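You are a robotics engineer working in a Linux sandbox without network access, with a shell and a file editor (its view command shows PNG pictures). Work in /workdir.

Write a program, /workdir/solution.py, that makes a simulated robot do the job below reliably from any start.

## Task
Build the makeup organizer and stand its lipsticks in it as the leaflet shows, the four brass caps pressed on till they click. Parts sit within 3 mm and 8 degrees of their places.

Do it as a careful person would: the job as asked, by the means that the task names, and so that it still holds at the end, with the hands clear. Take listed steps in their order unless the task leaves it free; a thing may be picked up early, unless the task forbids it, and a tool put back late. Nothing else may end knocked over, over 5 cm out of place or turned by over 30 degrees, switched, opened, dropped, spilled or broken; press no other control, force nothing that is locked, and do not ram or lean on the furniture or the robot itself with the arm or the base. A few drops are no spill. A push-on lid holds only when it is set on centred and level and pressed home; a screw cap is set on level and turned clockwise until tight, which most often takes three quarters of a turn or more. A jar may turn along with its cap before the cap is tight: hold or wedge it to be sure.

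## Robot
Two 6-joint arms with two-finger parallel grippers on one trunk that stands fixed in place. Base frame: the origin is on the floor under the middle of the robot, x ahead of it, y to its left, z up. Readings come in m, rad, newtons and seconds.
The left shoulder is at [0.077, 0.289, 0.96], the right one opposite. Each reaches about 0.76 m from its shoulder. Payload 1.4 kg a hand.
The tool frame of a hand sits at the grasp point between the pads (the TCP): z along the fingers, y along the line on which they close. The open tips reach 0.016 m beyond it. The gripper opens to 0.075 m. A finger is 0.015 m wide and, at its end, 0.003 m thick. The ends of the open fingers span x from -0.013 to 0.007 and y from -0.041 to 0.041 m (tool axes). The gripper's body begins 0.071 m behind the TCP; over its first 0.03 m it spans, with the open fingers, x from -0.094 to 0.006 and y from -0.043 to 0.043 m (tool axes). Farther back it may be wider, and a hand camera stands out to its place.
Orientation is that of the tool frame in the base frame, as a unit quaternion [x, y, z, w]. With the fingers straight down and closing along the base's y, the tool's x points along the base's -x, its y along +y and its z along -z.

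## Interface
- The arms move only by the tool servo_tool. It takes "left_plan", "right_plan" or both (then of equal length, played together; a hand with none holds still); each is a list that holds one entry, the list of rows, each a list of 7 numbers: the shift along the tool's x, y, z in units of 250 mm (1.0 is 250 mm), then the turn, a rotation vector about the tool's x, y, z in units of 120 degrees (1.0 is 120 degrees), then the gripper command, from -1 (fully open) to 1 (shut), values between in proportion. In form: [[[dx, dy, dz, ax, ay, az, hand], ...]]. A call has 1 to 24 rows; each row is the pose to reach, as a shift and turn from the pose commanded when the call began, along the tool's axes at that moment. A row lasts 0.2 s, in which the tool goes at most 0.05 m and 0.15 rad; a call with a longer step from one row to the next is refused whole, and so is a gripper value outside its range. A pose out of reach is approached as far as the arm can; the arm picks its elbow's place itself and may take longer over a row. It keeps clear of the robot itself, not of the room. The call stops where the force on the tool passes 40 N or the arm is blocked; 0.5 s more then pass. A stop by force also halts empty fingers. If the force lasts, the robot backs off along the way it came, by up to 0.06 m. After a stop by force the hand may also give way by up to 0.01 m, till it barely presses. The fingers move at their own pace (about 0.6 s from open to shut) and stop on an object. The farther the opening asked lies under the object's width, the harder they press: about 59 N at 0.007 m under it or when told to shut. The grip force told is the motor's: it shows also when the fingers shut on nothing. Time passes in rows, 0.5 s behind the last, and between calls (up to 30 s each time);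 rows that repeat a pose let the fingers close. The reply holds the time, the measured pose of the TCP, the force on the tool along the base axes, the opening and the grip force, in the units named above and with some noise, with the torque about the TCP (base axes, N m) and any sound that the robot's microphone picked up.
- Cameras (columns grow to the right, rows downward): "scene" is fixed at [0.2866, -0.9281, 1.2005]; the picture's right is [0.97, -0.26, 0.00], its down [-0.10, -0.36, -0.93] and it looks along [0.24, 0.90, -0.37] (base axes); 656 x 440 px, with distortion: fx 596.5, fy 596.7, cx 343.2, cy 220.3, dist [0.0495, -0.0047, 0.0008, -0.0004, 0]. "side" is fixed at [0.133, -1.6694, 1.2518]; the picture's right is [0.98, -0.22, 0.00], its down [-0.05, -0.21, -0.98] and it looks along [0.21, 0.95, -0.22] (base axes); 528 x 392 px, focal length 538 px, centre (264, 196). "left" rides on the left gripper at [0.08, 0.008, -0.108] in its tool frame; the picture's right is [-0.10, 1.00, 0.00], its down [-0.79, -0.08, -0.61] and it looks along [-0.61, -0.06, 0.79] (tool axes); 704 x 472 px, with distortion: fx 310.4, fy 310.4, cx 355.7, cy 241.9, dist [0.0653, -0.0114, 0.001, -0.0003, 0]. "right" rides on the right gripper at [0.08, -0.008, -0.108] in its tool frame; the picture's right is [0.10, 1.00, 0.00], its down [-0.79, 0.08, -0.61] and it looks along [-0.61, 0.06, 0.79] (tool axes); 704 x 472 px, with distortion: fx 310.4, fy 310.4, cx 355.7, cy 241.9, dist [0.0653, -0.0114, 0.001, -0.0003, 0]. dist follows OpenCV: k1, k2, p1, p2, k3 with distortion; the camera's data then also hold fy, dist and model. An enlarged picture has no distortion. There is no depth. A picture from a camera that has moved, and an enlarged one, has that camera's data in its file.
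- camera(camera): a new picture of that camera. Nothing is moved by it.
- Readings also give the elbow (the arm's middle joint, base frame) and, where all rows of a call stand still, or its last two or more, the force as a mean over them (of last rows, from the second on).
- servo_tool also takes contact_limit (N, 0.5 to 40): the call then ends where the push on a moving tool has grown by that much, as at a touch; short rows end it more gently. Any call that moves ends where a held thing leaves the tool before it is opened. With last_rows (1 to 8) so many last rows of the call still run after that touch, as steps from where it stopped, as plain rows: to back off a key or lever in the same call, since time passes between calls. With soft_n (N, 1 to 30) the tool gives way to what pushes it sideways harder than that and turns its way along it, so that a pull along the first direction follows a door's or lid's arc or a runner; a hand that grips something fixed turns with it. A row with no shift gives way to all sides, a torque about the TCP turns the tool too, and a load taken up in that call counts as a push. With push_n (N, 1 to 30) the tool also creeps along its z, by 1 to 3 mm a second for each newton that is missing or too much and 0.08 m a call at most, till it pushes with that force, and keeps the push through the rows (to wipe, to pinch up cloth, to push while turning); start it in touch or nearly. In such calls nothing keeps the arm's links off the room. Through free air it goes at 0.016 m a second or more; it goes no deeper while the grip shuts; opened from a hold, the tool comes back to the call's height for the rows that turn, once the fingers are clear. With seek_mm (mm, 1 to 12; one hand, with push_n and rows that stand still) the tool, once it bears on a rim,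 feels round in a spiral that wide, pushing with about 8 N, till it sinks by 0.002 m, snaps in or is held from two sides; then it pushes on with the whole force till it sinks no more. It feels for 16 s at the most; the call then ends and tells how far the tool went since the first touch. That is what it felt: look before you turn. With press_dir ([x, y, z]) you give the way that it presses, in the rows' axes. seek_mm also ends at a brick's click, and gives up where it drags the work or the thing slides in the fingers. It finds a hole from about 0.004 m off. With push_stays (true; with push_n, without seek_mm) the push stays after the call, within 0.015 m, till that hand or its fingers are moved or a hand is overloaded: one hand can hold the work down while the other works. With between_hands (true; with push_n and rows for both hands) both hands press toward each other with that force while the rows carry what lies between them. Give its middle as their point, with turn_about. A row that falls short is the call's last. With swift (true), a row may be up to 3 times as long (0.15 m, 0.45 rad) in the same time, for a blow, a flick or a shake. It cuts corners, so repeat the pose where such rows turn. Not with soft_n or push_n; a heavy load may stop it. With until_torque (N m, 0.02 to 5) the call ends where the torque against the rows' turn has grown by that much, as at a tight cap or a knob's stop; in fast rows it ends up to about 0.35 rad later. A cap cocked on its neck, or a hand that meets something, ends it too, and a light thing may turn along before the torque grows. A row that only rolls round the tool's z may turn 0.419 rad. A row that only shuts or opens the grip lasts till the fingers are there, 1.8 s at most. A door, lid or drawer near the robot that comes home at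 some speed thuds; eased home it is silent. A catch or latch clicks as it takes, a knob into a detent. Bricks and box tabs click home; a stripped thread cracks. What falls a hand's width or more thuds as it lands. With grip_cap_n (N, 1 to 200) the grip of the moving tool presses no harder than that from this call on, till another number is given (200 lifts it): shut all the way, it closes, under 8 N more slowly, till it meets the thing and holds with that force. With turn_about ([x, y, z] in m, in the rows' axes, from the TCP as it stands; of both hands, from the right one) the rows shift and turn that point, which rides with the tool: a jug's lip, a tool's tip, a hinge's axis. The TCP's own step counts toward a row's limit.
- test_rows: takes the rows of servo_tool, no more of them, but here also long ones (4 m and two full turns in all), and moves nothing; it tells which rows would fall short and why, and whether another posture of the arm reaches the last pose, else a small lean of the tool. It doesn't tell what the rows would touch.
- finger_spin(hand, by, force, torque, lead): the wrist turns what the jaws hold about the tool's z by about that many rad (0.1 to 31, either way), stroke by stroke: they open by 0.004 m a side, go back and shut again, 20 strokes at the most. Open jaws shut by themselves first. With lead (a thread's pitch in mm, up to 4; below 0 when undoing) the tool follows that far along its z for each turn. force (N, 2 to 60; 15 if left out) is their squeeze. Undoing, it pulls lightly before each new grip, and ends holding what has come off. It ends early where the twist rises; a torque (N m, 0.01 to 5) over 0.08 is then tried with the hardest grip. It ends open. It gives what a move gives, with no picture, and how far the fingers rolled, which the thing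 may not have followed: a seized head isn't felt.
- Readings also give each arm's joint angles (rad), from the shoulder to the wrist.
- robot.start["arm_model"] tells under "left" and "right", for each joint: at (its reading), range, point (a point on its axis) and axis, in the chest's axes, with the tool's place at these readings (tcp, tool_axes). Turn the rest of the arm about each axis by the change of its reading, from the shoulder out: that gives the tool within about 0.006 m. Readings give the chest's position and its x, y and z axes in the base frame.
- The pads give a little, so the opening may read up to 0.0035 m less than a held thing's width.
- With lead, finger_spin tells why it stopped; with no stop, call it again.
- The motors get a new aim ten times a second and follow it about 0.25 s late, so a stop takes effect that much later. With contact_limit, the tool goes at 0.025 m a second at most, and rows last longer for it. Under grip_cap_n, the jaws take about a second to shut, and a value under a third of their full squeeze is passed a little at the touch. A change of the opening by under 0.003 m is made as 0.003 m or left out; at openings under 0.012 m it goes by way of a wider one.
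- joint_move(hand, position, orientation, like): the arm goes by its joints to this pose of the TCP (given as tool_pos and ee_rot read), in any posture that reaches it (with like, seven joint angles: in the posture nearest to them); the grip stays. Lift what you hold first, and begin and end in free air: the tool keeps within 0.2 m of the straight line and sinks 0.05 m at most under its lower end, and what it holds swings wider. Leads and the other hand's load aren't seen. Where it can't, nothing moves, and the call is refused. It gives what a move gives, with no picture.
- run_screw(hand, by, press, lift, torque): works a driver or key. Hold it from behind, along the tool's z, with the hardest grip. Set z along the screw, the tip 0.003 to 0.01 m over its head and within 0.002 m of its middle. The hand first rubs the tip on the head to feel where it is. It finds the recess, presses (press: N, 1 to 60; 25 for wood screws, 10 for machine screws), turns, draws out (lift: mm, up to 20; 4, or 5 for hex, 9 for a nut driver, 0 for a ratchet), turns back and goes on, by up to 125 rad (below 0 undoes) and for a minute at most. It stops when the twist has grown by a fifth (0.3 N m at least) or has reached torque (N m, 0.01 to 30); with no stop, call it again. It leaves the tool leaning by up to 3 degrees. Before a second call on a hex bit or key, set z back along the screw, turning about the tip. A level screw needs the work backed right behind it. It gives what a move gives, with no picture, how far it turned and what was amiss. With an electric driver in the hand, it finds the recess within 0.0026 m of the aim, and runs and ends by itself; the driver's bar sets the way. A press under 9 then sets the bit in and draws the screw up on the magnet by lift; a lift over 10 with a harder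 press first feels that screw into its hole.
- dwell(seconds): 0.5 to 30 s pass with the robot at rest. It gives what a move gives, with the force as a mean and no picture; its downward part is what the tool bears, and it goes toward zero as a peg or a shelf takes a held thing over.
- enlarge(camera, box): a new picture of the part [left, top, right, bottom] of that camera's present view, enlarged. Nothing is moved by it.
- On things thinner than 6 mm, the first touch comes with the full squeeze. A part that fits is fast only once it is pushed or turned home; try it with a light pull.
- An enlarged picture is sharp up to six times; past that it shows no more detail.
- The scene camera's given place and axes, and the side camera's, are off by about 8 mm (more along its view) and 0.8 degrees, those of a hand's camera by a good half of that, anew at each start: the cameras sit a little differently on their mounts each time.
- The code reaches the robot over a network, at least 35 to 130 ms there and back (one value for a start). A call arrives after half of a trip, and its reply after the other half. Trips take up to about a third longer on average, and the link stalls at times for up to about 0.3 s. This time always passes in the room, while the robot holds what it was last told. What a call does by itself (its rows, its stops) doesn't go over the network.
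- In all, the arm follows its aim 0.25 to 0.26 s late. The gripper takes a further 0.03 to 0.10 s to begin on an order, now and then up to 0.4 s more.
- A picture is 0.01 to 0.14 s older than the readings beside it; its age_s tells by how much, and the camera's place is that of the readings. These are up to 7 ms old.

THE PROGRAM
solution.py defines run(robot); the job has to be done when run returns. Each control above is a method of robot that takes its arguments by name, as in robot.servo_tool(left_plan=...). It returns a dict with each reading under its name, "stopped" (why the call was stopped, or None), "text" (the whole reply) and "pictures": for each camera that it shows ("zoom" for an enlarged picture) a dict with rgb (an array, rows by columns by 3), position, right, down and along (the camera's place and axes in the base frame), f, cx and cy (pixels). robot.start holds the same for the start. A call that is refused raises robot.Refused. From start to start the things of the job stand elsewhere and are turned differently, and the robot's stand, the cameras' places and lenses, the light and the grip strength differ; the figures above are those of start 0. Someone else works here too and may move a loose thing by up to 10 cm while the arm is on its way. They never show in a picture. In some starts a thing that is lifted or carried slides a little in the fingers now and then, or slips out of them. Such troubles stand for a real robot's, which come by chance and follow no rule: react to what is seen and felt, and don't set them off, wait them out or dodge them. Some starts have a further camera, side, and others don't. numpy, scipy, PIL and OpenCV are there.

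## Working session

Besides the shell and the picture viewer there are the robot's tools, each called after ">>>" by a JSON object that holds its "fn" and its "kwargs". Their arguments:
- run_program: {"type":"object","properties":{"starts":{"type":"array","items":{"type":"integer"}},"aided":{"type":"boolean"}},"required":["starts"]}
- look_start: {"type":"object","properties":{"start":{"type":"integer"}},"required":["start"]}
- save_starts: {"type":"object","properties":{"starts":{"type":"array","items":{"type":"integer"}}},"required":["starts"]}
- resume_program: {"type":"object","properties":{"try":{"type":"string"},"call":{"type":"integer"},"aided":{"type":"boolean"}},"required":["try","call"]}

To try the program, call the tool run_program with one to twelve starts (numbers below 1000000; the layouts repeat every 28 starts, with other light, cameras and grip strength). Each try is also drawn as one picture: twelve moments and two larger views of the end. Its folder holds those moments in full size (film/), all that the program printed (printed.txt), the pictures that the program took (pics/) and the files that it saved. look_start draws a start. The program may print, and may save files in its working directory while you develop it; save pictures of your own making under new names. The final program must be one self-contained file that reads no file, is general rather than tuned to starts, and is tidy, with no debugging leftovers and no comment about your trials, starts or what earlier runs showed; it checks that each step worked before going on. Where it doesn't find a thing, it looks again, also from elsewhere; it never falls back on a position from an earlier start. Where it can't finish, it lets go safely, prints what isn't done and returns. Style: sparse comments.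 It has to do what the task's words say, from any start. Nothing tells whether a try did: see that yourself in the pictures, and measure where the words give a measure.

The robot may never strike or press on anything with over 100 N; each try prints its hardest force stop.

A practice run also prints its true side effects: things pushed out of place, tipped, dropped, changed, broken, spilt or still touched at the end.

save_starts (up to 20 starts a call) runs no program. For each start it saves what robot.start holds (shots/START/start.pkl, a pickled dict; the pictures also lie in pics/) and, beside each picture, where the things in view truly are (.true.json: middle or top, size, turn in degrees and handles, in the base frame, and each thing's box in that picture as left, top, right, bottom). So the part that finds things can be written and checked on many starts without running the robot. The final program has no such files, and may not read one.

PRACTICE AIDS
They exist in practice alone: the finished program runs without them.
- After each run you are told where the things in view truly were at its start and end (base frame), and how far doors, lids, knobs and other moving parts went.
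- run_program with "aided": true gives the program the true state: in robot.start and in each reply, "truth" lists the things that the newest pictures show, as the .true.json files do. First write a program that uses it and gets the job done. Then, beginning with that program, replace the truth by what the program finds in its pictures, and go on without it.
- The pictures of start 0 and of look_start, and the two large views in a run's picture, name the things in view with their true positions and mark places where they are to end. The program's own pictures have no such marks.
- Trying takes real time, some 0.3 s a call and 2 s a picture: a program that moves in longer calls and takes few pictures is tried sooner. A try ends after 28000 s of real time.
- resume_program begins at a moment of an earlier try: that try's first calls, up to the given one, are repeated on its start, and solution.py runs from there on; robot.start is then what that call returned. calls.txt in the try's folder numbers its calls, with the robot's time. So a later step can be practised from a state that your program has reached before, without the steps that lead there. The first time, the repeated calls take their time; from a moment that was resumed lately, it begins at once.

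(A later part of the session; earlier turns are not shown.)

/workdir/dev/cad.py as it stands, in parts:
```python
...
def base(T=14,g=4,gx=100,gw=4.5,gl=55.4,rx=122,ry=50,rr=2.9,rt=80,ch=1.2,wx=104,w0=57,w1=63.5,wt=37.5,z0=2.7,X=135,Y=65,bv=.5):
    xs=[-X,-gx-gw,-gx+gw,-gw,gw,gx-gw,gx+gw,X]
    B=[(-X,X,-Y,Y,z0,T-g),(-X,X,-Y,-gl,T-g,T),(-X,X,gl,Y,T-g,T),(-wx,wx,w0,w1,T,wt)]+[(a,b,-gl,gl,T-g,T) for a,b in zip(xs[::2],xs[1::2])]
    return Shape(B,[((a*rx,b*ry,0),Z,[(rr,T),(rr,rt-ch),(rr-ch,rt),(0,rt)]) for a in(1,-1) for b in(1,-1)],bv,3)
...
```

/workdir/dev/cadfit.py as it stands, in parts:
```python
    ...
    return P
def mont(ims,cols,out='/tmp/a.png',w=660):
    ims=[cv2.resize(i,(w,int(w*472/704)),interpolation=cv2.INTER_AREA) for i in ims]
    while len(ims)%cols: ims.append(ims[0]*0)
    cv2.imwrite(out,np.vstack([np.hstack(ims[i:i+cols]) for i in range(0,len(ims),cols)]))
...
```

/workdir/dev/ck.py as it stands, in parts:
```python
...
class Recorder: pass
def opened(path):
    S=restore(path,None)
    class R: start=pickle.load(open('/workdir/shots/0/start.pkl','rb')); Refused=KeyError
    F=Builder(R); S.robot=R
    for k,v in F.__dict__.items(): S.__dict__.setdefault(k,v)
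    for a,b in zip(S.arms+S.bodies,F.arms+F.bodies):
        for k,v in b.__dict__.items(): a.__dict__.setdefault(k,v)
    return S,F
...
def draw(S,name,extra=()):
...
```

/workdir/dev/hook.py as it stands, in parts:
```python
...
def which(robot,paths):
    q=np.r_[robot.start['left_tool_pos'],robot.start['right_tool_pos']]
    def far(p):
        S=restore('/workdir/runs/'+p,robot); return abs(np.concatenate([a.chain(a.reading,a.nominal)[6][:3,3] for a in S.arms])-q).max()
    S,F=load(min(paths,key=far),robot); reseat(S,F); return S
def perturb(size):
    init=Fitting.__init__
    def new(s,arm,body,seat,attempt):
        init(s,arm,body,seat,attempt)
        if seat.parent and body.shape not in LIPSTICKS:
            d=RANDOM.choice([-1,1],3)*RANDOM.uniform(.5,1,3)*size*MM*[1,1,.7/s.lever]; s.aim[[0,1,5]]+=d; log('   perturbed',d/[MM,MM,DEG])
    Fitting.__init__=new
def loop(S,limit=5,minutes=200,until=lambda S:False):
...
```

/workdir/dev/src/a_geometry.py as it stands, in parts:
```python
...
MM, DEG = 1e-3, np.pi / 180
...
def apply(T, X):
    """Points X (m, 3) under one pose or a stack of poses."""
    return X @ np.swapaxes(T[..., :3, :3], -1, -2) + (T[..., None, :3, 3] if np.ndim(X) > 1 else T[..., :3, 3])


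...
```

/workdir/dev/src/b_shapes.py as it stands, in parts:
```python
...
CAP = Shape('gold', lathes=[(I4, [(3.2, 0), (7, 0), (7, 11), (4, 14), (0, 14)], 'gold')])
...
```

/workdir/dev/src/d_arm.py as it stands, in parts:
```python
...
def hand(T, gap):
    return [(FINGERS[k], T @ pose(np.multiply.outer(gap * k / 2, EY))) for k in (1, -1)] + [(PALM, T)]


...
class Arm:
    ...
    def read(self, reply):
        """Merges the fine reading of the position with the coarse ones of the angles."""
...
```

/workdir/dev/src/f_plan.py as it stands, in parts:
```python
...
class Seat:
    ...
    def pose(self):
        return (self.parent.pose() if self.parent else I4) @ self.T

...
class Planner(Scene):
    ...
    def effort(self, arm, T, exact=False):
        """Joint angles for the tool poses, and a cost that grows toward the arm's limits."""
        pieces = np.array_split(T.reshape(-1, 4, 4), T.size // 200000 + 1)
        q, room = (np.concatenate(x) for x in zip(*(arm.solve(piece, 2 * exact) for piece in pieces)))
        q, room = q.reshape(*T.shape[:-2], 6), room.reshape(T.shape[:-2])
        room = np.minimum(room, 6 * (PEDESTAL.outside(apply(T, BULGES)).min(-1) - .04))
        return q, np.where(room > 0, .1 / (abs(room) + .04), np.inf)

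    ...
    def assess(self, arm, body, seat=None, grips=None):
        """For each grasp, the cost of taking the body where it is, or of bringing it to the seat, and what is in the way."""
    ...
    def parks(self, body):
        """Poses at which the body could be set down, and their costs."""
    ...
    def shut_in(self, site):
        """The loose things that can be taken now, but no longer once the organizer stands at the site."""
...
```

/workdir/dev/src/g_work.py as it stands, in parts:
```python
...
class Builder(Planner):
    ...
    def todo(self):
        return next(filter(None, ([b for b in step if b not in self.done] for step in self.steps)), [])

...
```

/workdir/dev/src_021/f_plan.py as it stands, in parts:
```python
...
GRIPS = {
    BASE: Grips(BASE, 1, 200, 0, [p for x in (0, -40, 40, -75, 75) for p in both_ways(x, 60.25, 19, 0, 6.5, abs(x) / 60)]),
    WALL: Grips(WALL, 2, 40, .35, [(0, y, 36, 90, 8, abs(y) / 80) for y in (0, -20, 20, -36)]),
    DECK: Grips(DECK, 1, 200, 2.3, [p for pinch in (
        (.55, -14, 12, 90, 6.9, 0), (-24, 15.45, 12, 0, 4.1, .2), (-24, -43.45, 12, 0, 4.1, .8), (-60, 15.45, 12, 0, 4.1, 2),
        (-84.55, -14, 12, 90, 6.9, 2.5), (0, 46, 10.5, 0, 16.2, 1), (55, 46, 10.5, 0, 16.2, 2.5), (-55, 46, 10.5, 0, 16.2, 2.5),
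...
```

```bash
cd /workdir; cat dev/src/e_scene.py; cat dev/ck.py dev/dryall.sh dev/build.sh dev/l.sh
```

```text
# ---------------------------------------------------------------- the table and what is on it

ON_TABLE = np.array([1, 1, 0, 0, 0, 1])
IN_SLOT = (.4, 1, .2, .3, 1, .4)
LEANING = turn(EX * -30 * DEG)
HALF_TURNS = {BASE: spin(np.pi), DECK: spin(np.pi), DRAWER: mm(0, 15.2, 0) @ spin(np.pi)}
KNOB = np.array([[0, -58, 23], [4, -58, 23], [-4, -58, 23], [0, -58, 27]]) * MM
CELL = 5 * MM
GRID = np.stack(np.meshgrid(np.arange(.1, 1.05, CELL), np.arange(-1, 1, CELL), TABLE), -1)[:, :, 0]


def cells(P):
    return np.rint((P[..., :2] - GRID[0, 0, :2]) / CELL).clip(0, np.array(GRID.shape[1::-1]) - 1).astype(np.int32)


class Scene:
    def __init__(self, robot):
        self.robot, self.belief, self.arms, self.bodies = robot, Belief(), [], []
        self.arms = [Arm(self, name) for name in ('left', 'right')]
        self.fixed = [Camera(self.belief, None, picture_pose(picture), [10, 10, 18, .9, .9, .9], name, picture)
                      for name, picture in robot.start['pictures'].items() if name in ('scene', 'side')]
        self.base, self.deck = self.add('base', BASE), self.add('deck', DECK)
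        self.drawers = [self.add('drawer', DRAWER) for _ in range(2)]
        self.leaflet = self.add('leaflet', LEAFLET)
        self.racks = [self.add('wall rack', WALL_RACK), self.add('mirror rack', MIRROR_RACK)]
        self.walls = [self.add('wall', WALL, self.racks[0], x) for x in (0, 45, 90)]
        self.shorts = [self.add('short divider', SHORT, self.racks[0], x) for x in (130, 170)]
        self.long, self.mirror = self.add('long divider', LONG, self.racks[1], 0), self.add('mirror', MIRROR, self.racks[1], 40)
        self.cup = self.add('cup', CUP)
        self.lipsticks = [self.add(shape.colour + ' lipstick', shape) for shape in LIPSTICKS]
        self.caps = [self.add('cap', CAP) for _ in range(4)]
        self.bare, self.glimpses, self.seen, self.sounds = np.zeros(GRID.shape[:2], np.uint8), [], [], ''

    def add(self, name, shape, rack=None, x=0):
        body = Body(self.belief, name, shape)
        if rack:
            across = spin(-90 * DEG * (shape.high[0] > shape.high[1]))
            body.put(rack, mm(x, 0, 5) @ across, IN_SLOT, inv(across) @ mm(0, 0, 5))
            body.play = (1, 3, .3, .5, 5, 1), inv(across)
        self.bodies.append(body)
        return body

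    def family(self, body):
        return [body] + [b for child in self.bodies if child.parent is body for b in self.family(child)]

    def call(self, name, **arguments):
        reply = getattr(self.robot, name)(**arguments)
        self.sounds += str(reply.get('heard', ''))
        if 'left_tool_pos' in reply:
            for arm in self.arms:
                arm.read(reply)
        return reply

    def shoot(self, camera, points=None):
        """A picture; enlarged about the points, if any."""
        if points is None:
            picture = self.call('camera', camera=camera.name)['pictures'][camera.name]
        else:
            plain = camera.plain
            u, size = plain.project(apply(inv(camera.pose()), points)), np.array([plain.w, plain.h])
            half = size / 2 * np.clip(((np.ptp(u, axis=0) + 30) / size).max(), .3 if camera.parent else .18, 1)
            middle = ((u.max(0) + u.min(0)) / 2).clip(half, size - half)
            box = np.r_[middle - half, middle + half].round().astype(int).tolist()
            picture = self.call('enlarge', camera=camera.name, box=box)['pictures']['zoom']
        for arm in self.arms:
            if arm.camera is camera:
                arm.note(arm.ideal_ik(picture_pose(picture) @ inv(arm.mount))[0])
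        view = View(picture, camera)
        if len(camera.samples) < 4 and points is None:
            grid = np.stack(np.meshgrid(np.linspace(.36, .74, 30), np.linspace(-.5, .6, 60), TABLE), -1).reshape(-1, 3)
            grid = grid[~hidden(camera.pose()[:3, 3], grid, *self.blockers())]
            rgb = view.at(view.image * view.valid[..., None], view.project(apply(inv(camera.pose()), grid)))
            camera.samples.append(rgb[rgb.min(1) > 10])
            rgb = np.vstack(camera.samples)
            if len(rgb) > 30:
                blue = rgb[:, 2] / rgb[:, 0]
                camera.table_colour = np.median(rgb[blue > .93 * np.percentile(blue, 75)], axis=0)
        return view

    def blockers(self):
        others = [(b, b.shape, b.pose(), .7 * MM) for b in self.bodies if b.known] + [(None, PEDESTAL, I4, 5 * MM)]
        for arm in self.arms:
            others += [(arm.fingers, shape, T, MM) for shape, T in hand(arm.tool.pose(), arm.gap)]
        return others, np.vstack([arm.balls(arm.q) for arm in self.arms])

    def open_pixels(self, view):
        """Mask of the pixels that nothing known accounts for."""
        others, balls = self.blockers()
        eye = view.camera.pose()[:3, 3]
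        arms = [(BALL, pose(b)) for b in balls if np.linalg.norm(b - eye) > .2]
        return view.valid > view.cover([(shape, T) for _, shape, T, _ in others] + arms, 4)

    def guesses(self, view, body, free, rest):
        """Poses on the table at which the body and what it carries would fill a patch of their colours."""
        family, back = self.family(body), inv(view.camera.pose())
        places = [rest @ inv(body.pose()) @ b.pose() for b in family]
        inner = [apply(T, b.shape.inner[:12 + 48 // len(family)]) for b, T in zip(family, places)]
        hull = np.vstack([apply(T, b.shape.bulk) for b, T in zip(family, places)])
        hull = hull[ConvexHull(hull).vertices]
        hull, centre, size = hull[thin(len(hull), 24)], np.vstack(inner).mean(0), np.linalg.norm(np.vstack(inner).std(0))
        likes = [view.like(b.shape.colour) * free for b in family]
        fills = [(like - .8 * view.like('table') - .3) * free for like in likes]
        around = np.max(likes, axis=0) / min(len(family), 2) + (1 - view.like('table')) * free * (.8 if body.shape is CAP else .1)
        turns = rest is not I4 or len(body.shape.boxes) > 0
        count, Z = 6000 // len(family) if turns else 600, np.zeros((0, 3))
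        for like, points in zip(likes, inner):
            u = np.argwhere(cv2.blur(like, (3, 3)) > .6)[:, ::-1]
            if len(u):
                yaw = RANDOM.uniform(-np.pi, np.pi, count) * turns
                point = points[RANDOM.integers(len(points), size=count)]
                P = view.ground(u[RANDOM.integers(len(u), size=count)], TABLE + point[:, 2:])
                Z = np.r_[Z, np.c_[(P - np.einsum('nij,nj->ni', spin(yaw)[:, :3, :3], point - centre))[:, :2], yaw]]
        rose = spin(np.arange(16) * 22.5 * DEG)[:, :2, 0]

        def placed(Z):
            return pose(np.c_[Z[:, :2], np.full(len(Z), TABLE)]) @ spin(Z[:, 2]) @ pose(-centre * [1, 1, 0])

        def best(Z, margin, most):
            Z = Z[(Z[:, 0] > .2) & (Z[:, 0] < .9) & (abs(Z[:, 1]) < .85)]
            T, kept = back @ placed(Z), []
            rim = view.project(apply(T, hull))
            rim = np.take_along_axis(rim, (rim @ rose.T).argmax(1)[..., None], 1)
            rim = np.concatenate([rim + margin * rose, (rim + np.roll(rim, 1, 1)) / 2 + margin * unit(rose + np.roll(rose, 1, 0))], 1)
            values = np.hstack([view.at(fill, view.project(apply(T, points))) for fill, points in zip(fills, inner)])
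            score = values.mean(1) / np.maximum((values != 0).mean(1), .6) / .7 - view.at(around, rim).mean(1)
            while len(kept) < most and score.max(initial=0) > .05:
                z = Z[score.argmax()]
                kept.append([*z, score.max()])
                score[(np.linalg.norm(Z[:, :2] - z[:2], axis=1) < size) & (abs(wrap(Z[:, 2] - z[2])) < 40 * DEG)] = -9
            return np.reshape(kept, (-1, 4))

        Z = best(Z, 5, 10)
        for share in (.2, .1, .04):
            noise = RANDOM.normal(size=(120, 1, 3)) * share * [size, size, turns] * (np.arange(120) > 0)[:, None, None]
            Z = best((Z[:, :3] + noise).reshape(-1, 3), 3, 8)
        return [(z[3], T @ rest) for z, T in zip(Z, placed(Z)) if z[3] > max(.3, .7 * Z[0, 3])]

    def find(self, view, body, rests=(I4,)):
        """Looks for a body anywhere on the table."""
        family = self.family(body)
        before, saved, results = (body.parent, body.known), self.belief.save(), []
        for b in family:
            b.known = False
        free = self.open_pixels(view)
        guesses = [(*guess, rest) for rest in rests for guess in self.guesses(view, body, free, rest)]
        for b in family:
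            b.known = True
        for score, T, rest in sorted(guesses, key=lambda g: -g[0])[:4]:
            self.belief.restore(saved)
            body.put(None, T, [100, 100, .2, .1, .1, 60 * bool(len(body.shape.boxes))], inv(rest))
            fit = Fit(view, family, self.blockers)
            found = fit.run(.58, 8) and fit.evidence > min(body.shape.radius * (700 if len(body.shape.boxes) else 400) + 2, 45)
            log('   guess', body.name, round(score, 2), T[:2, 3], round(heading(T) / DEG), found, round(fit.quality, 2), fit.count, round(fit.evidence))
            if found:
                results.append((fit.evidence * score, self.belief.save()))
        self.belief.restore(max(results, key=lambda r: r[0])[1] if results else saved)
        if results:
            body.sense, body.credit = 0, 1
            self.check_sense(view, body)
        else:
            body.parent = before[0]
            for b in family:
                b.known = before[1]
        return bool(results)

    def check_sense(self, view, body):
        """Weighs a body's pose against the one turned half round, which looks much the same."""
        if body.shape not in HALF_TURNS or body.sense > 60:
            return
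        saved, evidence = self.belief.save(), []
        for T in (I4, HALF_TURNS[body.shape]):
            body.shift(T)
            body.blur(ON_TABLE)
            fit = Fit(view, [body], self.blockers)
            fit.run()
            knob = view.project(apply(inv(view.camera.pose()) @ body.pose(), KNOB))
            shows = body.shape is DRAWER and ~body.shape.hides(apply(inv(body.pose()), view.camera.pose()[:3, 3]), KNOB - EY * 4 * MM)
            evidence.append(fit.evidence + 10 * (view.at((view.like('gold') - .4 * view.like('pink') - .4 * view.like('table')) * view.valid, knob) * shows).sum())
            self.belief.restore(saved)
        body.sense += evidence[0] - evidence[1]
        log('   sense', body.name, np.round(evidence), round(body.sense))
        if body.sense < 0:
            body.shift(HALF_TURNS[body.shape])
            body.blur(ON_TABLE)
            body.sense *= -1

    def refit(self, view, body, quality):
        """Fits a body that may have moved; True if it then matches clearly better."""
        saved, results = self.belief.save(), []
        for _ in range(3):
            body.blur(*body.play)
            fit = Fit(view, [b for b in self.family(body) if b.known], self.blockers)
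            if fit.run(max(.42, quality + .08)):
                results.append((fit.evidence, self.belief.save()))
            self.belief.restore(saved)
            if fit.quality > .62:
                break
        if results:
            self.belief.restore(max(results, key=lambda r: r[0])[1])
        return bool(results)

    def gone(self, view, body):
        """Whether something else shows where the body should be."""
        X = apply(body.pose(), body.shape.inner[:60])
        others, balls = self.blockers()
        X = X[~hidden(view.camera.pose()[:3, 3], X, [o for o in others if o[0] not in self.family(body)], balls)]
        u = view.project(apply(inv(view.camera.pose()), X))
        others = ('table', 'wood', 'white') if body.shape in LIPSTICKS + [CUP] else ('table',)
        return view.at(np.max([view.like(colour) for colour in others], 0) * view.valid, u).sum() > 14 + 4 * len(others[1:])

    def look(self, camera, points=None):
        """Takes a picture and fits what is known to it. Gives the view and the bodies that were confirmed."""
        view = self.shoot(camera, points)
        self.seen = self.digest(view)
        return view, self.seen

    def digest(self, view):
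        camera = view.camera
        for arm in self.arms:
            if arm.camera is camera and arm.aligned < 2 and arm.gap > .074:
                arm.aligned += bool(Fit(view, [arm.fingers], lambda: ([], np.zeros((0, 3)))).run(.6))
                log('  fingers', arm.aligned, twist(inv(arm.mount) @ camera.local) / np.repeat([MM, DEG], 3))
        C = np.array([apply(inv(camera.pose()) @ b.pose(), b.shape.centre) for b in self.bodies])
        shown = [b for b, c, u in zip(self.bodies, C, view.project(C)) if b.known and c[2] > 0 and b is not self.leaflet
                 and (abs(u - [view.w / 2, view.h / 2]) < np.array([view.w, view.h]) / 2 + b.shape.radius / c[2] * view.f).all()]
        saved, fit = self.belief.save(), Fit(view, shown, self.blockers)
        if not shown or not fit.run(0):
            return []
        log('  look', camera.name, ' '.join('%s %.2f/%d' % (b.name[:8], q, n) for b, q, n in zip(shown, fit.qualities, fit.amounts) if n))
        quality, amount = dict(zip(shown, fit.qualities)), dict(zip(shown, fit.amounts))
        for body in shown:
            family = [b for b in self.family(body) if b in shown]
            quality[body] = max(quality[body], sum(quality[b] * amount[b] for b in family) / (sum(amount[b] for b in family) + 1e-9))
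        seen = [b for b in shown if quality[b] > .5 and amount[b] > 6]
        missed = [b for b in shown if quality[b] <= .5 and amount[b] > 10]
        if missed:
            self.belief.restore(saved)
            if seen and not Fit(view, seen, self.blockers).run():
                seen = []
        for body in missed if camera.parent else ():
            if body.known and body.play and amount[body] > 16 and self.refit(view, body, quality[body]):
                seen.append(body)
                log('   refit', body.name)
            elif self.gone(view, body):
                body.credit -= body.parent is None
                log('   missed', body.name, body.credit)
                if body.credit <= 0 and body.parent is None:
                    for b in self.family(body):
                        b.known = False
            elif quality[body] > .36 and amount[body] > 40 and Fit(view, [body], self.blockers).run(.36):
                seen.append(body)
                log('   faint', body.name)
        for body in seen:
            body.credit = min(body.credit + 1, 2)
            self.check_sense(view, body)
        for a, b in itertools.permutations(self.caps, 2):
            if a.known and b.parent is None and np.linalg.norm(a.pose()[:3, 3] - b.pose()[:3, 3]) < .011:
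                b.known = False
        return seen

    def scan(self, camera):
        """Looks, and searches the picture for whatever is missing."""
        view = self.look(camera)[0]
        for body in self.bodies:
            if not body.known and body.parent is None and body is not self.leaflet:
                self.find(view, body)
        if not self.leaflet.known:
            self.glimpses.append((view, inv(camera.pose()), self.open_pixels(view) * (view.like('paper') - view.like('table') - .15)))
        if camera.parent:
            self.bare |= view.at(view.like('table') * view.valid, view.project(apply(inv(camera.pose()), GRID))) > .6
        view.maps = {}
        return view

    def find_leaflet(self):
        """The pose at which the leaflet covers its print, and no more, in all pictures so far."""
        x, z = (a.ravel() for a in np.meshgrid(np.linspace(-.22, .22, 12), np.linspace(-.02, .3, 9)))
        points, inside = apply(LEANING, np.c_[x, 0 * x, z]), (abs(x) < .2) & (z > 0)
        points[:, 2] = points[:, 2].clip(0)
        Z = RANDOM.uniform([.55, -.35, -130 * DEG], [.92, .5, -50 * DEG], (3000, 3))
        for size in (.03, .015, .006, 0):
            T = pose(np.c_[Z[:, :2], np.full(len(Z), TABLE + .005)]) @ spin(Z[:, 2])
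            score = sum(view.at(chart, view.project(apply(back @ T, points))) @ (2. * inside - 1)
                        for view, back, chart in self.glimpses)
            best = np.argsort(-score)[:12]
            Z = np.vstack([Z[best], (Z[best] + RANDOM.normal(size=(50, 12, 3)) * size * [1, 1, 4]).reshape(-1, 3)])
        log('leaflet', Z[0], score.max())
        # The outline then settles on the edges between the sheet and whatever is not white.
        Z, points = Z[:1], apply(LEANING, np.c_[x, 0 * x, z].clip([-.2, 0, 0], [.2, 0, .3])[~inside])
        outward = apply(LEANING, np.c_[np.sign(x) * (abs(x) > .2), 0 * x, -1. * (z < 0)][~inside])
        for size in (.03, .02, .01, .005, .003):
            Z = np.vstack([Z, (Z + RANDOM.normal(size=(600 // len(Z), len(Z), 3)) * size * [.5, 1, 3]).reshape(-1, 3)])
            T = pose(np.c_[Z[:, :2], np.full(len(Z), TABLE + .005)]) @ spin(Z[:, 2])
            score = sum(np.sign(d) * view.at(view.image[..., 0] * (chart != 0), view.project(apply(back @ T, points - outward * d))).sum(1)
                        for view, back, chart in self.glimpses for d in (-.012, -.005, .005, .012))
            Z = Z[np.argsort(-score)[:10]]
        self.leaflet.put(None, T[score.argmax()] @ LEANING, 0)
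        self.leaflet.known, self.glimpses = True, []
        log('leaflet', Z[0], score.max())

    def table_mask(self):
        count, labels, sizes, _ = cv2.connectedComponentsWithStats(cv2.morphologyEx(self.bare, cv2.MORPH_OPEN, np.ones((5, 5))))
        mask = np.zeros_like(self.bare)
        if count > 1:
            inside = np.argwhere(labels == 1 + sizes[1:, cv2.CC_STAT_AREA].argmax())[:, ::-1]
            cv2.fillConvexPoly(mask, cv2.convexHull(inside.astype(np.int32)), 1)
        return cv2.erode(mask, np.ones((7, 7))) > 0
# offline access to checkpoints
exec(open('/workdir/dev/sim.py').read().split("if __name__")[0])
import glob,os
exec(open('/workdir/dev/hook.py').read().split('_look = Scene.look')[0].replace('def log(','def _unused(').replace('globals()','ns'))
class Recorder: pass
def opened(path):
    S=restore(path,None)
    class R: start=pickle.load(open('/workdir/shots/0/start.pkl','rb')); Refused=KeyError
    F=Builder(R); S.robot=R
    for k,v in F.__dict__.items(): S.__dict__.setdefault(k,v)
    for a,b in zip(S.arms+S.bodies,F.arms+F.bodies):
        for k,v in b.__dict__.items(): a.__dict__.setdefault(k,v)
    return S,F
def surveyed(s):
    run=[r for r in glob.glob(f'/workdir/runs/02[123]_start{s}')][0]
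    S,F=opened(min(glob.glob(run+'/ck*.pkl'),key=lambda p:int(p.split('ck')[-1][:-4])))
    m=dict(zip(F.bodies,S.bodies)); S.seats={m[b]:x for b,x in F.seats.items()}
    for x in S.seats.values(): x.parent=m[x.parent]
    return S
def draw(S,name,extra=()):
    im=np.full((900,560,3),255,np.uint8); px=lambda P:np.c_[(P[:,0]-.1)*640,(.7-P[:,1])*640].astype(np.int32)
    m=S.table_mask(); [cv2.circle(im,tuple(map(int,u)),2,(235,225,215),-1) for u in px(GRID[m])]
    for b in S.bodies:
        if b.known:
            H=cv2.convexHull(px(apply(b.pose(),b.shape.hull))); cv2.polylines(im,[H],True,(0,0,200) if b.shape is CAP else (0,0,0),1)
            if b.parent is None: cv2.putText(im,b.name[:6],tuple(map(int,H[:,0].mean(0))),0,.4,(200,0,0))
    for P in extra: cv2.polylines(im,[cv2.convexHull(px(P))],True,(0,160,0),1)
    cv2.imwrite(name,im)
# dryall.sh "starts a" "starts b" flags
export OMP_NUM_THREADS=1 OPENBLAS_NUM_THREADS=1; cd /workdir
python dev/dry.py $1 $3 > /tmp/o1 2>&1 & python dev/dry.py $2 $3 > /tmp/o2 2>&1; wait
cd /workdir; cat dev/src/*.py dev/hook.py ${1:-/tmp/e.py} > solution.py; python -c "
import time; t=time.time(); exec(open('/workdir/solution.py').read()); print('built',time.time()-t)"
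# l.sh run [from to]: the log between two call numbers
awk -v a=${2:-0} -v b=${3:-99999} '/picture|CHECKPOINT/{n=$2} n>=a&&n<=b&&!/guess|sense|  look|picture|in hand|fingers|^missing|^leaflet|^END|CHECKPOINT/{print n": "$0}' /workdir/runs/$1/log.txt | sed -E 's/ sd \[.*//; s/([0-9]\.[0-9])[0-9]+/\1/g; s/ +/ /g' | cut -c1-150
```

```bash
cd /workdir; cat > /tmp/e.py <<'E'
def run(robot):
    cv2.setNumThreads(1)
    robot=Recorder(robot); S=which(robot,['021_start2/ck40.pkl','021_start3/ck626.pkl']); perturb(2.2)
    loop(S,3,22,until=lambda S:len(S.done)>=6 and S.caps[0].parent is S.base and False or len([c for c in S.caps if c in S.done])>=2 and S.long not in S.todo() and not S.drawers[0] in S.done)
E
sh dev/build.sh
```

```text
built 1.889535903930664
```

>>> {"fn": "resume_program", "kwargs": {"try": "021_start2", "call": 39, "aided": true}}

```text
start 2: the program ran to its end; ended at 216 s after 51 calls; force stops 0; side effects: none; picture: runs/028_start2/film.png
truly, at the start (base frame, m): organizer base middle [0.536, 0.067, 0.78], turned 177.0 degrees; bamboo wall panel middle [0.521, -0.049, 0.773], turned -91.0 degrees; bamboo wall panel middle [0.521, -0.094, 0.773], turned -91.0 degrees; bamboo wall panel middle [0.52, -0.139, 0.773], turned -91.0 degrees; organizer deck middle [0.642, 0.336, 0.755], turned -87.0 degrees; small pink drawer middle [0.531, 0.586, 0.763], turned 87.0 degrees; small pink drawer middle [0.43, 0.408, 0.763], turned -57.0 degrees; long divider middle [0.64, -0.156, 0.762], turned -27.0 degrees; short divider middle [0.52, -0.179, 0.762], turned -91.0 degrees; short divider middle [0.519, -0.219, 0.762], turned -91.0 degrees; framed mirror panel middle [0.676, -0.174, 0.8], turned -117.0 degrees; green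 brush cup middle [0.508, -0.351, 0.777], turned 83.0 degrees; red lipstick tube middle [0.526, 0.302, 0.778], turned 31.0 degrees; purple lipstick tube middle [0.373, -0.099, 0.778], turned -54.0 degrees; orange lipstick tube middle [0.43, -0.053, 0.778], turned 18.0 degrees; brass rod cap middle [0.529, 0.186, 0.747], turned -133.0 degrees
truly, at the end (base frame, m): organizer base middle [0.484, 0.059, 0.78], turned 179.0 degrees; bamboo wall panel middle [0.521, -0.049, 0.773], turned -91.0 degrees; bamboo wall panel middle [0.521, -0.094, 0.773], turned -91.0 degrees; bamboo wall panel middle [0.384, 0.061, 0.776], turned -1.0 degrees; organizer deck middle [0.642, 0.336, 0.755], turned -87.0 degrees; small pink drawer middle [0.531, 0.586, 0.763], turned 87.0 degrees; small pink drawer middle [0.43, 0.408, 0.763], turned -57.0 degrees; long divider middle [0.64, -0.156, 0.762], turned -27.0 degrees; short divider middle [0.52, -0.179, 0.762], turned -91.0 degrees; short divider middle [0.519, -0.219, 0.762], turned -91.0 degrees; framed mirror panel middle [0.676, -0.174, 0.8], turned -117.0 degrees; green brush cup middle [0.508, -0.351, 0.777], turned 83.0 degrees; red lipstick tube middle [0.403, 0.628, 0.778], turned 76.0 degrees; purple lipstick tube middle [0.373, -0.099, 0.778], turned -54.0 degrees; orange lipstick tube middle [0.43, -0.053, 0.778], turned 18.0 degrees; brass rod cap middle [0.529, 0.186, 0.747], turned -133.0 degrees
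TROUBLE no room for the cap
TROUBLE no room for the cap
TROUBLE no room for the cap
SKIP ['wall', 'wall']
not done: ['wall', 'wall', 'deck', 'cap', 'cap', 'cap', 'cap', 'drawer', 'drawer', 'long divider', 'short divider', 'short divider', 'cup', 'mirror', 'red lipstick', 'purple lipstick', 'orange lipstick']
```

```bash
cd /workdir; sh dev/l.sh 028_start2 | head -80; cat dev/dry.py
```

```text
: site: stay 29.3 best 29.3 ideal 29.3
: plan wall right row 6 tilt 28 skew 0 0 cost 0.2 0.3 0.5 seat []
44: took wall miss 1.5 gap 7.0 58.1
53: watch [-1.8 6.9 40.0 1.1 0.5 -0.3]
53: perturbed [1.5 1.6 0.5]
55: watch [ 4.8 -5.0 10.9 -2.6 -0.3 0.5]
56: scene [ 4.9 -4.6 11.2 -2.6 -0.4 0.6]
58: watch [ 0.4 -7.8 13.8 -3.0 0.3 0.3]
59: scene [ 0.5 -7.7 13.9 -2.9 0.1 0.4]
59: drive [ 6.5 1.6 2.8 0. -3. 0.5] [ 7.3 0.9 2.8 -0.3 -3.3 0.2]
59: passed 2 [ 7.3 0.9 2.8 -0.3 -3.3 0.2]
59: drive [-0.6 0.9 1.8 0. -3. 0.5] [-1.7 0.1 0. 0.1 -2.7 0.1]
59: passed 0 [-1.7 0.1 0. 0.1 -2.7 0.1]
59: drive [-1. 0.1 -4. 0. -1.3 0.5] [-1.3 0.0 -1.4 -0.1 -1.5 0.5]
59: passed 2 [-1.3 0.0 -1.4 -0.1 -1.5 0.5]
59: passed 2 [-1.3 0.0 -1.4 -0.1 -1.5 0.5]
59: drive [-1.0 0.1 -3. 0. 0. 0.5] [-0.9 -0.0 -1.0 0.0 -0.4 0.5]
59: passed 2 [-0.9 -0.0 -1.0 0.0 -0.4 0.5]
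69: placed wall [ 0.2 0.1 0.1 0.8 -0.0 0.6]
69: site: stay 144.3 best 143.8 ideal 143.5 left base [0.5 0.2] 90 ['red lipstick', 'cap']
69: plan red lipstick left row 5 tilt 20 skew 0 0 cost 0.2 0.2 7.2 park [0.4 0.6] 0 []
74: took red lipstick miss 1.1 gap 19.2 22.1
81: watch [-3.2 0.6 32.4 -0.0 -0.1 -0. ]
81: drive [ 0. 0. -3. 0. 0. 0.] [ 2.6 2.2 1.3 0.4 -0.5 -0. ]
81: drive [ 0. 0. -3. 0. 0. 0.] [ 2.2 2.2 1.3 0.4 -0.4 0.0]
81: caught 2 [ 2.2 2.2 1.3 0.4 -0.4 0.0]
89: placed red lipstick [ 1.6 3.3 0.0 0.1 -0.1 0. ]
89: site: stay 29.1 best 29.1 ideal 29.1
89: TROUBLE no room for the cap
89: site: stay 29.1 best 29.1 ideal 29.1
89: TROUBLE no room for the cap
89: site: stay 29.1 best 29.1 ideal 29.1
89: TROUBLE no room for the cap
89: SKIP ['wall', 'wall']
# dry run on the survey checkpoints: dry.py s... [-v]
exec(open('/workdir/dev/ck.py').read())
for s in [int(a) for a in sys.argv[1:] if a[0]!='-']:
    S=surveyed(s); S.drags=Counter(); S.jobs=[]; S.workloads[:]=np.nan
    for a,b in itertools.combinations(S.caps,2):
        if np.linalg.norm(a.pose()[:3,3]-b.pose()[:3,3])<.011: b.known=False
    if '-d' in sys.argv: draw(S,f'/tmp/d{s}a.png')
    r=dry(S,'-v' in sys.argv); print(s,r,flush=True)
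    if '-d' in sys.argv: draw(S,f'/tmp/d{s}b.png')
    if '-v' not in sys.argv: print(*['    '+l[:150]+'\n' for l in LOG if l.startswith('rack')][-4:],end='',flush=True)
    if r[:2]!='ok': S.robot=None; _Pk(open(f'/tmp/fail{s}.pkl','wb')).dump(S)
    if r[:2]!='ok' and '-w' in sys.argv: print('\n'.join([l for l in LOG if l.startswith('site')][-2:])); why(S)
```

```bash
cd /workdir; cat dev/sim.py | head -30; grep -n "def dry" -A60 dev/*.py | cut -d- -f3- | head -120; ls runs/028_start2
```

```text
# kinematic dry run of the whole job: perfect arms, perfect sight
exec(open('/workdir/dev/fake.py').read())
import time
ns['log']=lambda *a: LOG.append(' '.join(map(str,a)))
LOG=[]
def play(a,path,*x,**k): a.reading=a.q=np.array(path)[-1]; [setattr(l,'joint',turn(ax*t)) for l,ax,t in zip(a.links,a.axes,a.q-ZERO)]; a.gap=a.opening if not a.held else a.gap; a.scene.sounds+='snap'; return {}
def grip(a,o,s=None): a.opening=o; a.gap=o or a.scene.width; return {a.name+'_grasp_force':0}
Arm.play=play; Arm.grip=grip; Arm.relax=lambda a:None; Arm.take_command=lambda a:None
Scene.look=lambda S,c,p=None:(None,S.bodies)
_p=Builder.pinch
def pinch(S,m): S.width=m.grips.width[m.row]; _p(S,m)
Builder.pinch=pinch
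_l=Builder.let_go
def let_go(S,m):
    _l(S,m); m.body.put(m.seat.parent,m.seat.T@m.seat.way[-1],0)
Builder.let_go=let_go
Fitting.run=lambda f:f.arm.play([f.arm.solve(f.tool(np.array([0,0,f.seat.short,0,0,0])))[0]])=={}
def dry(S,verbose=False):
    del LOG[:]; t=time.time(); S.rack_home=S.racks[1].pose(); R0=S.racks[1].pose(); err=''
    for a in S.arms: a.lost=False; play(a,[a.solve(station(a,*HOMES[0]))[0]])
    for n in range(60):
        todo=[b for st in S.steps for b in st if b.known and b not in S.done]
        if not todo: break
        st=[st for st in S.steps if todo[0] in st][0]
        try: S.advance([b for b in todo if b in st])
        except Trouble as e: err=str(e); break
    else: err='endless'
    L=[l for l in LOG if l.startswith(("plan","site","push ","rack"))]
    if verbose: print('\n'.join(L))
    B=S.base.pose(); d=inv(R0)@S.racks[1].pose()
dev/sim.py:18:def dry(S,verbose=False):
    del LOG[:]; t=time.time(); S.rack_home=S.racks[1].pose(); R0=S.racks[1].pose(); err=''
    for a in S.arms: a.lost=False; play(a,[a.solve(station(a,*HOMES[0]))[0]])
    for n in range(60):
        todo=[b for st in S.steps for b in st if b.known and b not in S.done]
        if not todo: break
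        st=[st for st in S.steps if todo[0] in st][0]
        try: S.advance([b for b in todo if b in st])
        except Trouble as e: err=str(e); break
    else: err='endless'
    L=[l for l in LOG if l.startswith(("plan","site","push ","rack"))]
    if verbose: print('\n'.join(L))
    B=S.base.pose(); d=inv(R0)@S.racks[1].pose()
    worst=max([(float(l.split('cost ')[1].split()[0])+float(l.split('cost ')[1].split()[1]),l[5:14]) for l in L if l.startswith('plan') and l.endswith('seat []')] or [(0,'')])
    return '%-34s moves %d parks %d drags %d base %.2f %.2f %d rack %d mm %d deg worst %.1f %s  %.0fs'%(err or 'ok',n,sum('park' in l and l.endswith('[]') for l in L),sum(l.startswith('dragged') for l in LOG),*B[:2,3],heading(B)/DEG,np.linalg.norm(apply(d,EX*.02)-EX*.02)/MM,heading(d)/DEG,*worst,time.time()-t)
from collections import Counter
def why(S):
    todo=[b for st in S.steps for b in st if b.known and b not in S.done]
    for b in [b for st in S.steps if todo[0] in st for b in st if b in todo]:
        for a in S.arms:
            if a.held: print('   holding',a.name,a.tool.pose()[:3,3]); continue
            for seat in (None,S.seats[b]):
                c,w=S.assess(a,b,seat); print('   ',b.name,b.pose()[:2,3] if not seat else 'seat',a.name,'min %.1f'%c.min(),'n',len(w),dict(Counter(getattr(t,'name',t) for v in w.values() for t in set(v))))
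if __name__=='__main__':
    for s in [int(a) for a in sys.argv[1:] if a[0]!='-']:
        S=scene(s); S.leaflet.put(None,pose([max(.76,S.base.pose()[0,3]+.17),S.base.pose()[1,3],.745])@spin(-np.pi/2)@LEANING,0); S.leaflet.known=True
        r=dry(S,'-v' in sys.argv); print(s,r,flush=True)
        if r[:2]!='ok': print('\n'.join([l for l in LOG if l.startswith('site')][-2:])); why(S)
calls.txt
ck70.pkl
ck90.pkl
film
film.png
log.txt
o042.jpg
o044.jpg
o050.jpg
o053.jpg
o055.jpg
o056.jpg
o058.jpg
o059.jpg
o069.jpg
o072.jpg
o074.jpg
o079.jpg
o081.jpg
o089.jpg
pics
printed.txt
solution.py
tape.pkl
```

View /workdir/runs/028_start2/film.png

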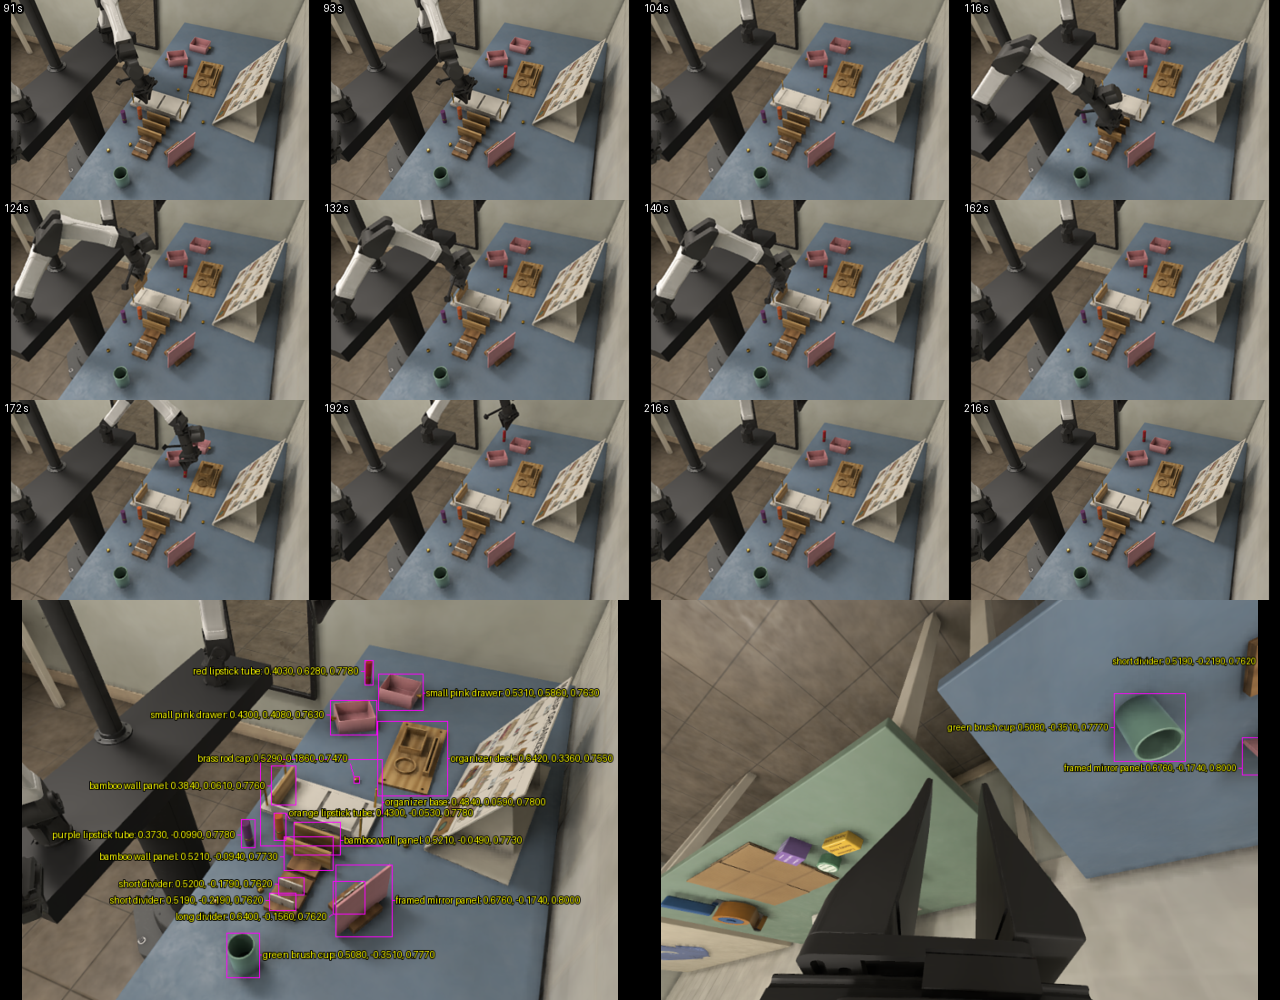

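```bash
cd /workdir; cat > /tmp/t.py <<'E'
exec(open('/workdir/dev/ck.py').read())
S,F=opened('/workdir/runs/028_start2/ck90.pkl')
draw(S,'/tmp/a.png')
for c in S.caps:
    print(c.pose()[:3,3],[S.assess(a,c)[0].min() for a in S.arms])
c=max(S.caps,key=lambda c:c.pose()[0,3])
g=GRIPS[CAP]
print(np.c_[np.arccos(-g.T[:,0,2,2])/DEG,g.cost].T)
for a in S.arms: print(S.assess(a,c)[0].min(1)); print(S.assess(a,c,S.seats[c])[0].min(1))
places,price=S.parks(c)
lowest = np.min([apply(T, shape.hull)[..., 2].min(-1) for shape, T in hand(g.T[:, 0], g.opening)], 0)
print(lowest/MM)
C = np.array([S.effort(arm, places[:, None, None] @ g.T)[1].min(2) for arm in S.arms]).swapaxes(0, 1)
print(len(places),np.isfinite(C).sum(0))
print(S.shut_in(S.base.pose()))
E
python /tmp/t.py
```

```text
[ 0.46 -0.2   0.74] [np.float64(1.161872387818848), np.float64(0.448458683244508)]
[ 0.39 -0.26  0.74] [np.float64(1.0546932493954992), np.float64(0.47798561594823935)]
[0.53 0.18 0.74] [np.float64(0.4593159144018989), np.float64(4.047840127605307)]
[0.71 0.03 0.74] [np.float64(inf), np.float64(5.459190643131607)]
[[40.   28.   15.    0.   10.   20.   28.   35.   42.   47.   51.   54.   57.   61.   65.   70.   75.   40.   28.   15.    0.   10.   20.   28.   35.   42.   47.   51.   54.   57.   61.   65.   70.   75.  ]
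 [ 1.53  0.91  0.41  0.08  0.    0.04  0.15  0.3   0.51  0.69  0.86  1.    1.15  1.36  1.59  1.91  2.25  4.53  3.91  3.41  3.08  3.    3.04  3.15  3.3   3.51  3.69  3.86  4.    4.15  4.36  4.59  4.91  5.25]]
[inf inf inf inf inf inf inf inf inf inf inf inf inf inf inf inf inf inf inf inf inf inf inf inf inf inf inf inf inf inf inf inf inf inf]
[1.79 2.5   inf  inf  inf  inf 2.1  0.63 0.55 0.58 0.64 0.7  0.78 0.88 1.01 1.18 1.37 3.33 4.32  inf  inf  inf  inf 3.35 2.11 2.04 2.08 2.14 2.2  2.28 2.38 2.51 2.67 2.86]
[ inf  inf  inf  inf  inf  inf  inf  inf  inf  inf  inf  inf  inf  inf  inf  inf  inf  inf  inf  inf  inf  inf  inf  inf  inf  inf  inf  inf  inf  inf  inf  inf 5.46  inf]
[ inf  inf  inf  inf  inf  inf  inf  inf  inf  inf  inf 1.57 1.24 1.14 1.26 1.32  inf  inf  inf  inf  inf  inf  inf  inf  inf  inf  inf  inf 2.99 2.71 2.63 2.73 2.81 3.22]
[ -1.72   3.     3.     3.     3.     3.     3.     3.     3.     3.     3.     3.    -5.12 -16.78 -28.34 -42.58 -56.46   0.98   5.7    5.7    5.7    5.7    5.7    5.7    5.7    5.7    5.7    5.7    5.7   -2.42 -14.08
 -25.64 -39.88 -53.76]
95 [[32 30 27 24 22 27 35 40 43 46 51 53 55 57 58 59 59 32 28 27 24 23 27 35 40 43 46 52 54 56 57 58 60 59]
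 [48 48 43 41 39 45 50 55 55 56 57 57 58 58 59 59 53 48 48 42 41 39 45 50 55 55 56 57 57 58 58 59 59 53]]
[<Body object at 0x7f32ec9f6200>]
```

View /tmp/a.png

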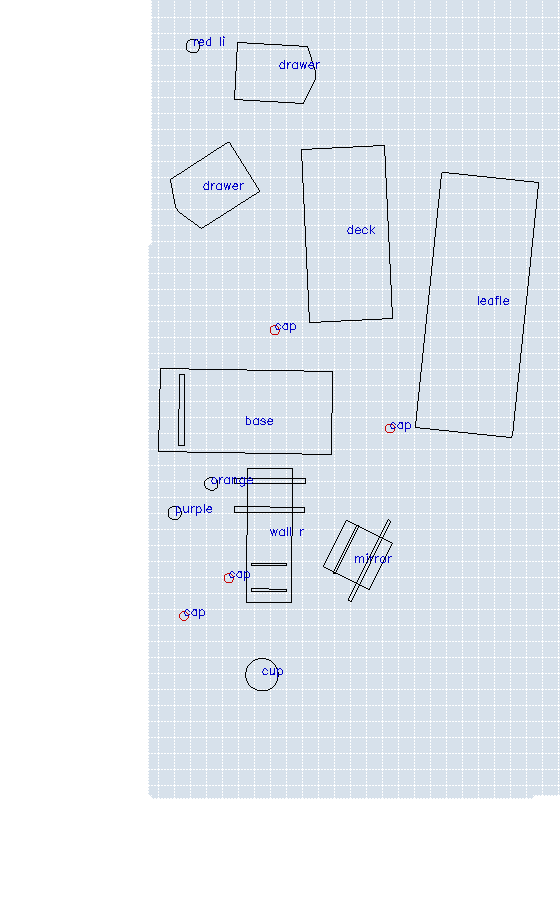

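```bash
cd /workdir; grep -n "TABLETOP\|^PALM\|^FINGERS\|^PEDESTAL\|^SHOULDER\|^BALL\|^LEAFLET" -A3 dev/src/b_shapes.py | cut -c1-220; sed -n 1,75p dev/src/b_shapes.py
```

```text
220:LEAFLET = Shape('white', [(-200, 200, 0, 3, 0, 300)], pitch=5.)
221:LEAFLET.colour = 'paper'
222:FINGERS = {side: finger_shape(side) for side in (1, -1)}
223-FINGER_EDGES = finger_edges()
224:PALM = Shape('dark', bevel=0, hulls=[list(itertools.product(*box)) for box in (
225-    ((-94, 8), (-45, 45), (-84, -69)), ((-20, 8), (-42, 42), (-69, -56)), ((-78, -10), (-34, 34), (-170, -84)),
226-    ((-92, -70), (-22, 22), (-108, -84)), ((-10, 80), (-14, 14), (-124, -112)))]
227-    + [[(x, y, z) for x, z in ((70, -115), (90, -100), (105, -120), (85, -135)) for y in (-21, 21)]])
--
230:BALL = Ball()
231:TABLETOP = Shape('table', [(150, 1200, -1000, 1000, 700, 740)], pitch=500.)
232:PEDESTAL = Shape('dark', [(-100, 155, -500, 500, 700, 900), (-100, 140, -400, 400, 900, 920)], pitch=15.)
233:SHOULDER = Shape('dark', [(-80, 65, -60, 60, -60, 40)], pitch=15.)
234-
235-
# ---------------------------------------------------------------- shapes (sizes in mm)

# Log red/green and blue/green against the table's, their spreads, and the range of log brightness.
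COLOURS = {
    'table': (0, 0, .035, .035, -1.0, .5),
    'white': (.17, -.19, .045, .055, -.3, 1.5),
    'paper': (.17, -.21, .05, .07, -.1, 1.5),
    'wood': (.37, -.51, .05, .085, -1.1, .5),
    'gold': (.31, -.82, .08, .16, -1.0, .7),
    'pink': (.48, -.07, .075, .045, -.7, .6),
    'green': (-.12, -.20, .04, .055, -1.4, .4),
    'red': (1.15, -.02, .22, .08, -1.2, .1),
    'purple': (.56, .37, .11, .11, -1.0, .2),
    'orange': (.72, -.55, .075, .10, -.9, .3),
    'dark': (.14, -.14, .06, .06, -3.0, -.4),
}
NAMES = list(COLOURS)


def segment(a, b, pitch):
    n = max(2, int(np.linalg.norm(b - a) / pitch + .6))
    return a + (np.arange(n)[:, None] + .5) / n * (b - a)


class Shape:
    """Boxes, convex hulls and turned profiles, with their edges as rows: point, tangent, two normals, id, colour."""

    def __init__(self, colour, boxes=(), lathes=(), hulls=(), lines=(), bevel=.5, pitch=2.):
        self.colour, self.bevel, self.pitch, self.rows = colour, bevel * MM, pitch * MM, []
        self.boxes = np.array(boxes, float).reshape(-1, 3, 2) * MM
        self.lathes = [(T, np.array(profile, float) * MM, tint) for T, profile, tint in lathes]
        self.corners = [np.array(list(itertools.product(*b))) for b in self.boxes] + [np.array(h) * MM for h in hulls]
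        faces = [np.unique(ConvexHull(c).equations.round(6), axis=0) for c in self.corners]
        most = max([len(f) for f in faces], default=1)
        self.planes = np.array([np.resize(f, (most, 4)) for f in faces]).reshape(-1, most, 4)
        for box in self.boxes:
            self.add_box(box)
        for T, profile, tint in self.lathes:
            self.add_circles(T, profile, tint)
        for a, b, n1, n2 in lines:
            a, b = np.array(a) * MM, np.array(b) * MM
            self.add(segment(a, b, self.pitch), unit(b - a), n1, n2, colour)
        self.edges = np.vstack(self.rows or [np.zeros((0, 14))])
        cloud = [self.edges[:, :3]]
        for c, planes in list(zip(self.corners, faces))[len(self.boxes):]:
            cloud += [c] + [segment(a, b, 4 * MM) for a, b in itertools.combinations(c, 2)
                            if (abs(np.c_[[a, b], [1, 1]] @ planes.T).max(0) < 1e-5).sum() > 1]
        for T, profile, _ in self.lathes:
            ring = spin(np.arange(12) * 30 * DEG)[:, :3, 0] * profile[:, 0].max()
            cloud += [apply(T, ring + EZ * h) for h in np.arange(profile[:, 1].min(), profile[:, 1].max(), 6 * MM)]
        cloud = np.vstack(cloud)
        self.low, self.high = cloud.min(0), cloud.max(0)
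        self.centre, self.radius = (self.low + self.high) / 2, np.linalg.norm(self.high - self.low) / 2
        self.hull = cloud[ConvexHull(cloud).vertices]
        cell = np.clip(self.radius / 8, 3 * MM, 9 * MM)
        self.cloud = np.vstack([self.hull[thin(len(self.hull), 40)],
                                cloud[np.unique(np.round(cloud / cell), axis=0, return_index=True)[1]]])
        inner = RANDOM.uniform(self.low, self.high, (1200, 3))
        self.inner = inner[self.distance(inner) <= 0]
        self.bulk = np.vstack(self.corners or [self.hull])

    def add(self, P, tangent, n1, n2, colour):
        tail = [len(self.rows), NAMES.index(colour)]
        self.rows.append(np.hstack([P] + [np.broadcast_to(x, (len(P), np.shape(x)[-1])) for x in (tangent, n1, n2, tail)]))

    def add_box(self, box):
        for k, si, sj in itertools.product(range(3), (0, 1), (0, 1)):
            i, j = (k + 1) % 3, (k + 2) % 3
            ends = np.zeros((2, 3))
            ends[:, k], ends[:, i], ends[:, j] = box[k], box[i, si], box[j, sj]
            P, u, v = segment(*ends, self.pitch), np.eye(3)[i] * (2 * si - 1), np.eye(3)[j] * (2 * sj - 1)
            beside = (P[:, None] + .2 * MM * np.array([u - v, v - u, u + v]))[:, :, None]
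            buried = ((beside > self.boxes[..., 0]) & (beside < self.boxes[..., 1])).all(3).any((1, 2))
            self.add(P[~buried], np.eye(3)[k], u, v, self.colour)
```

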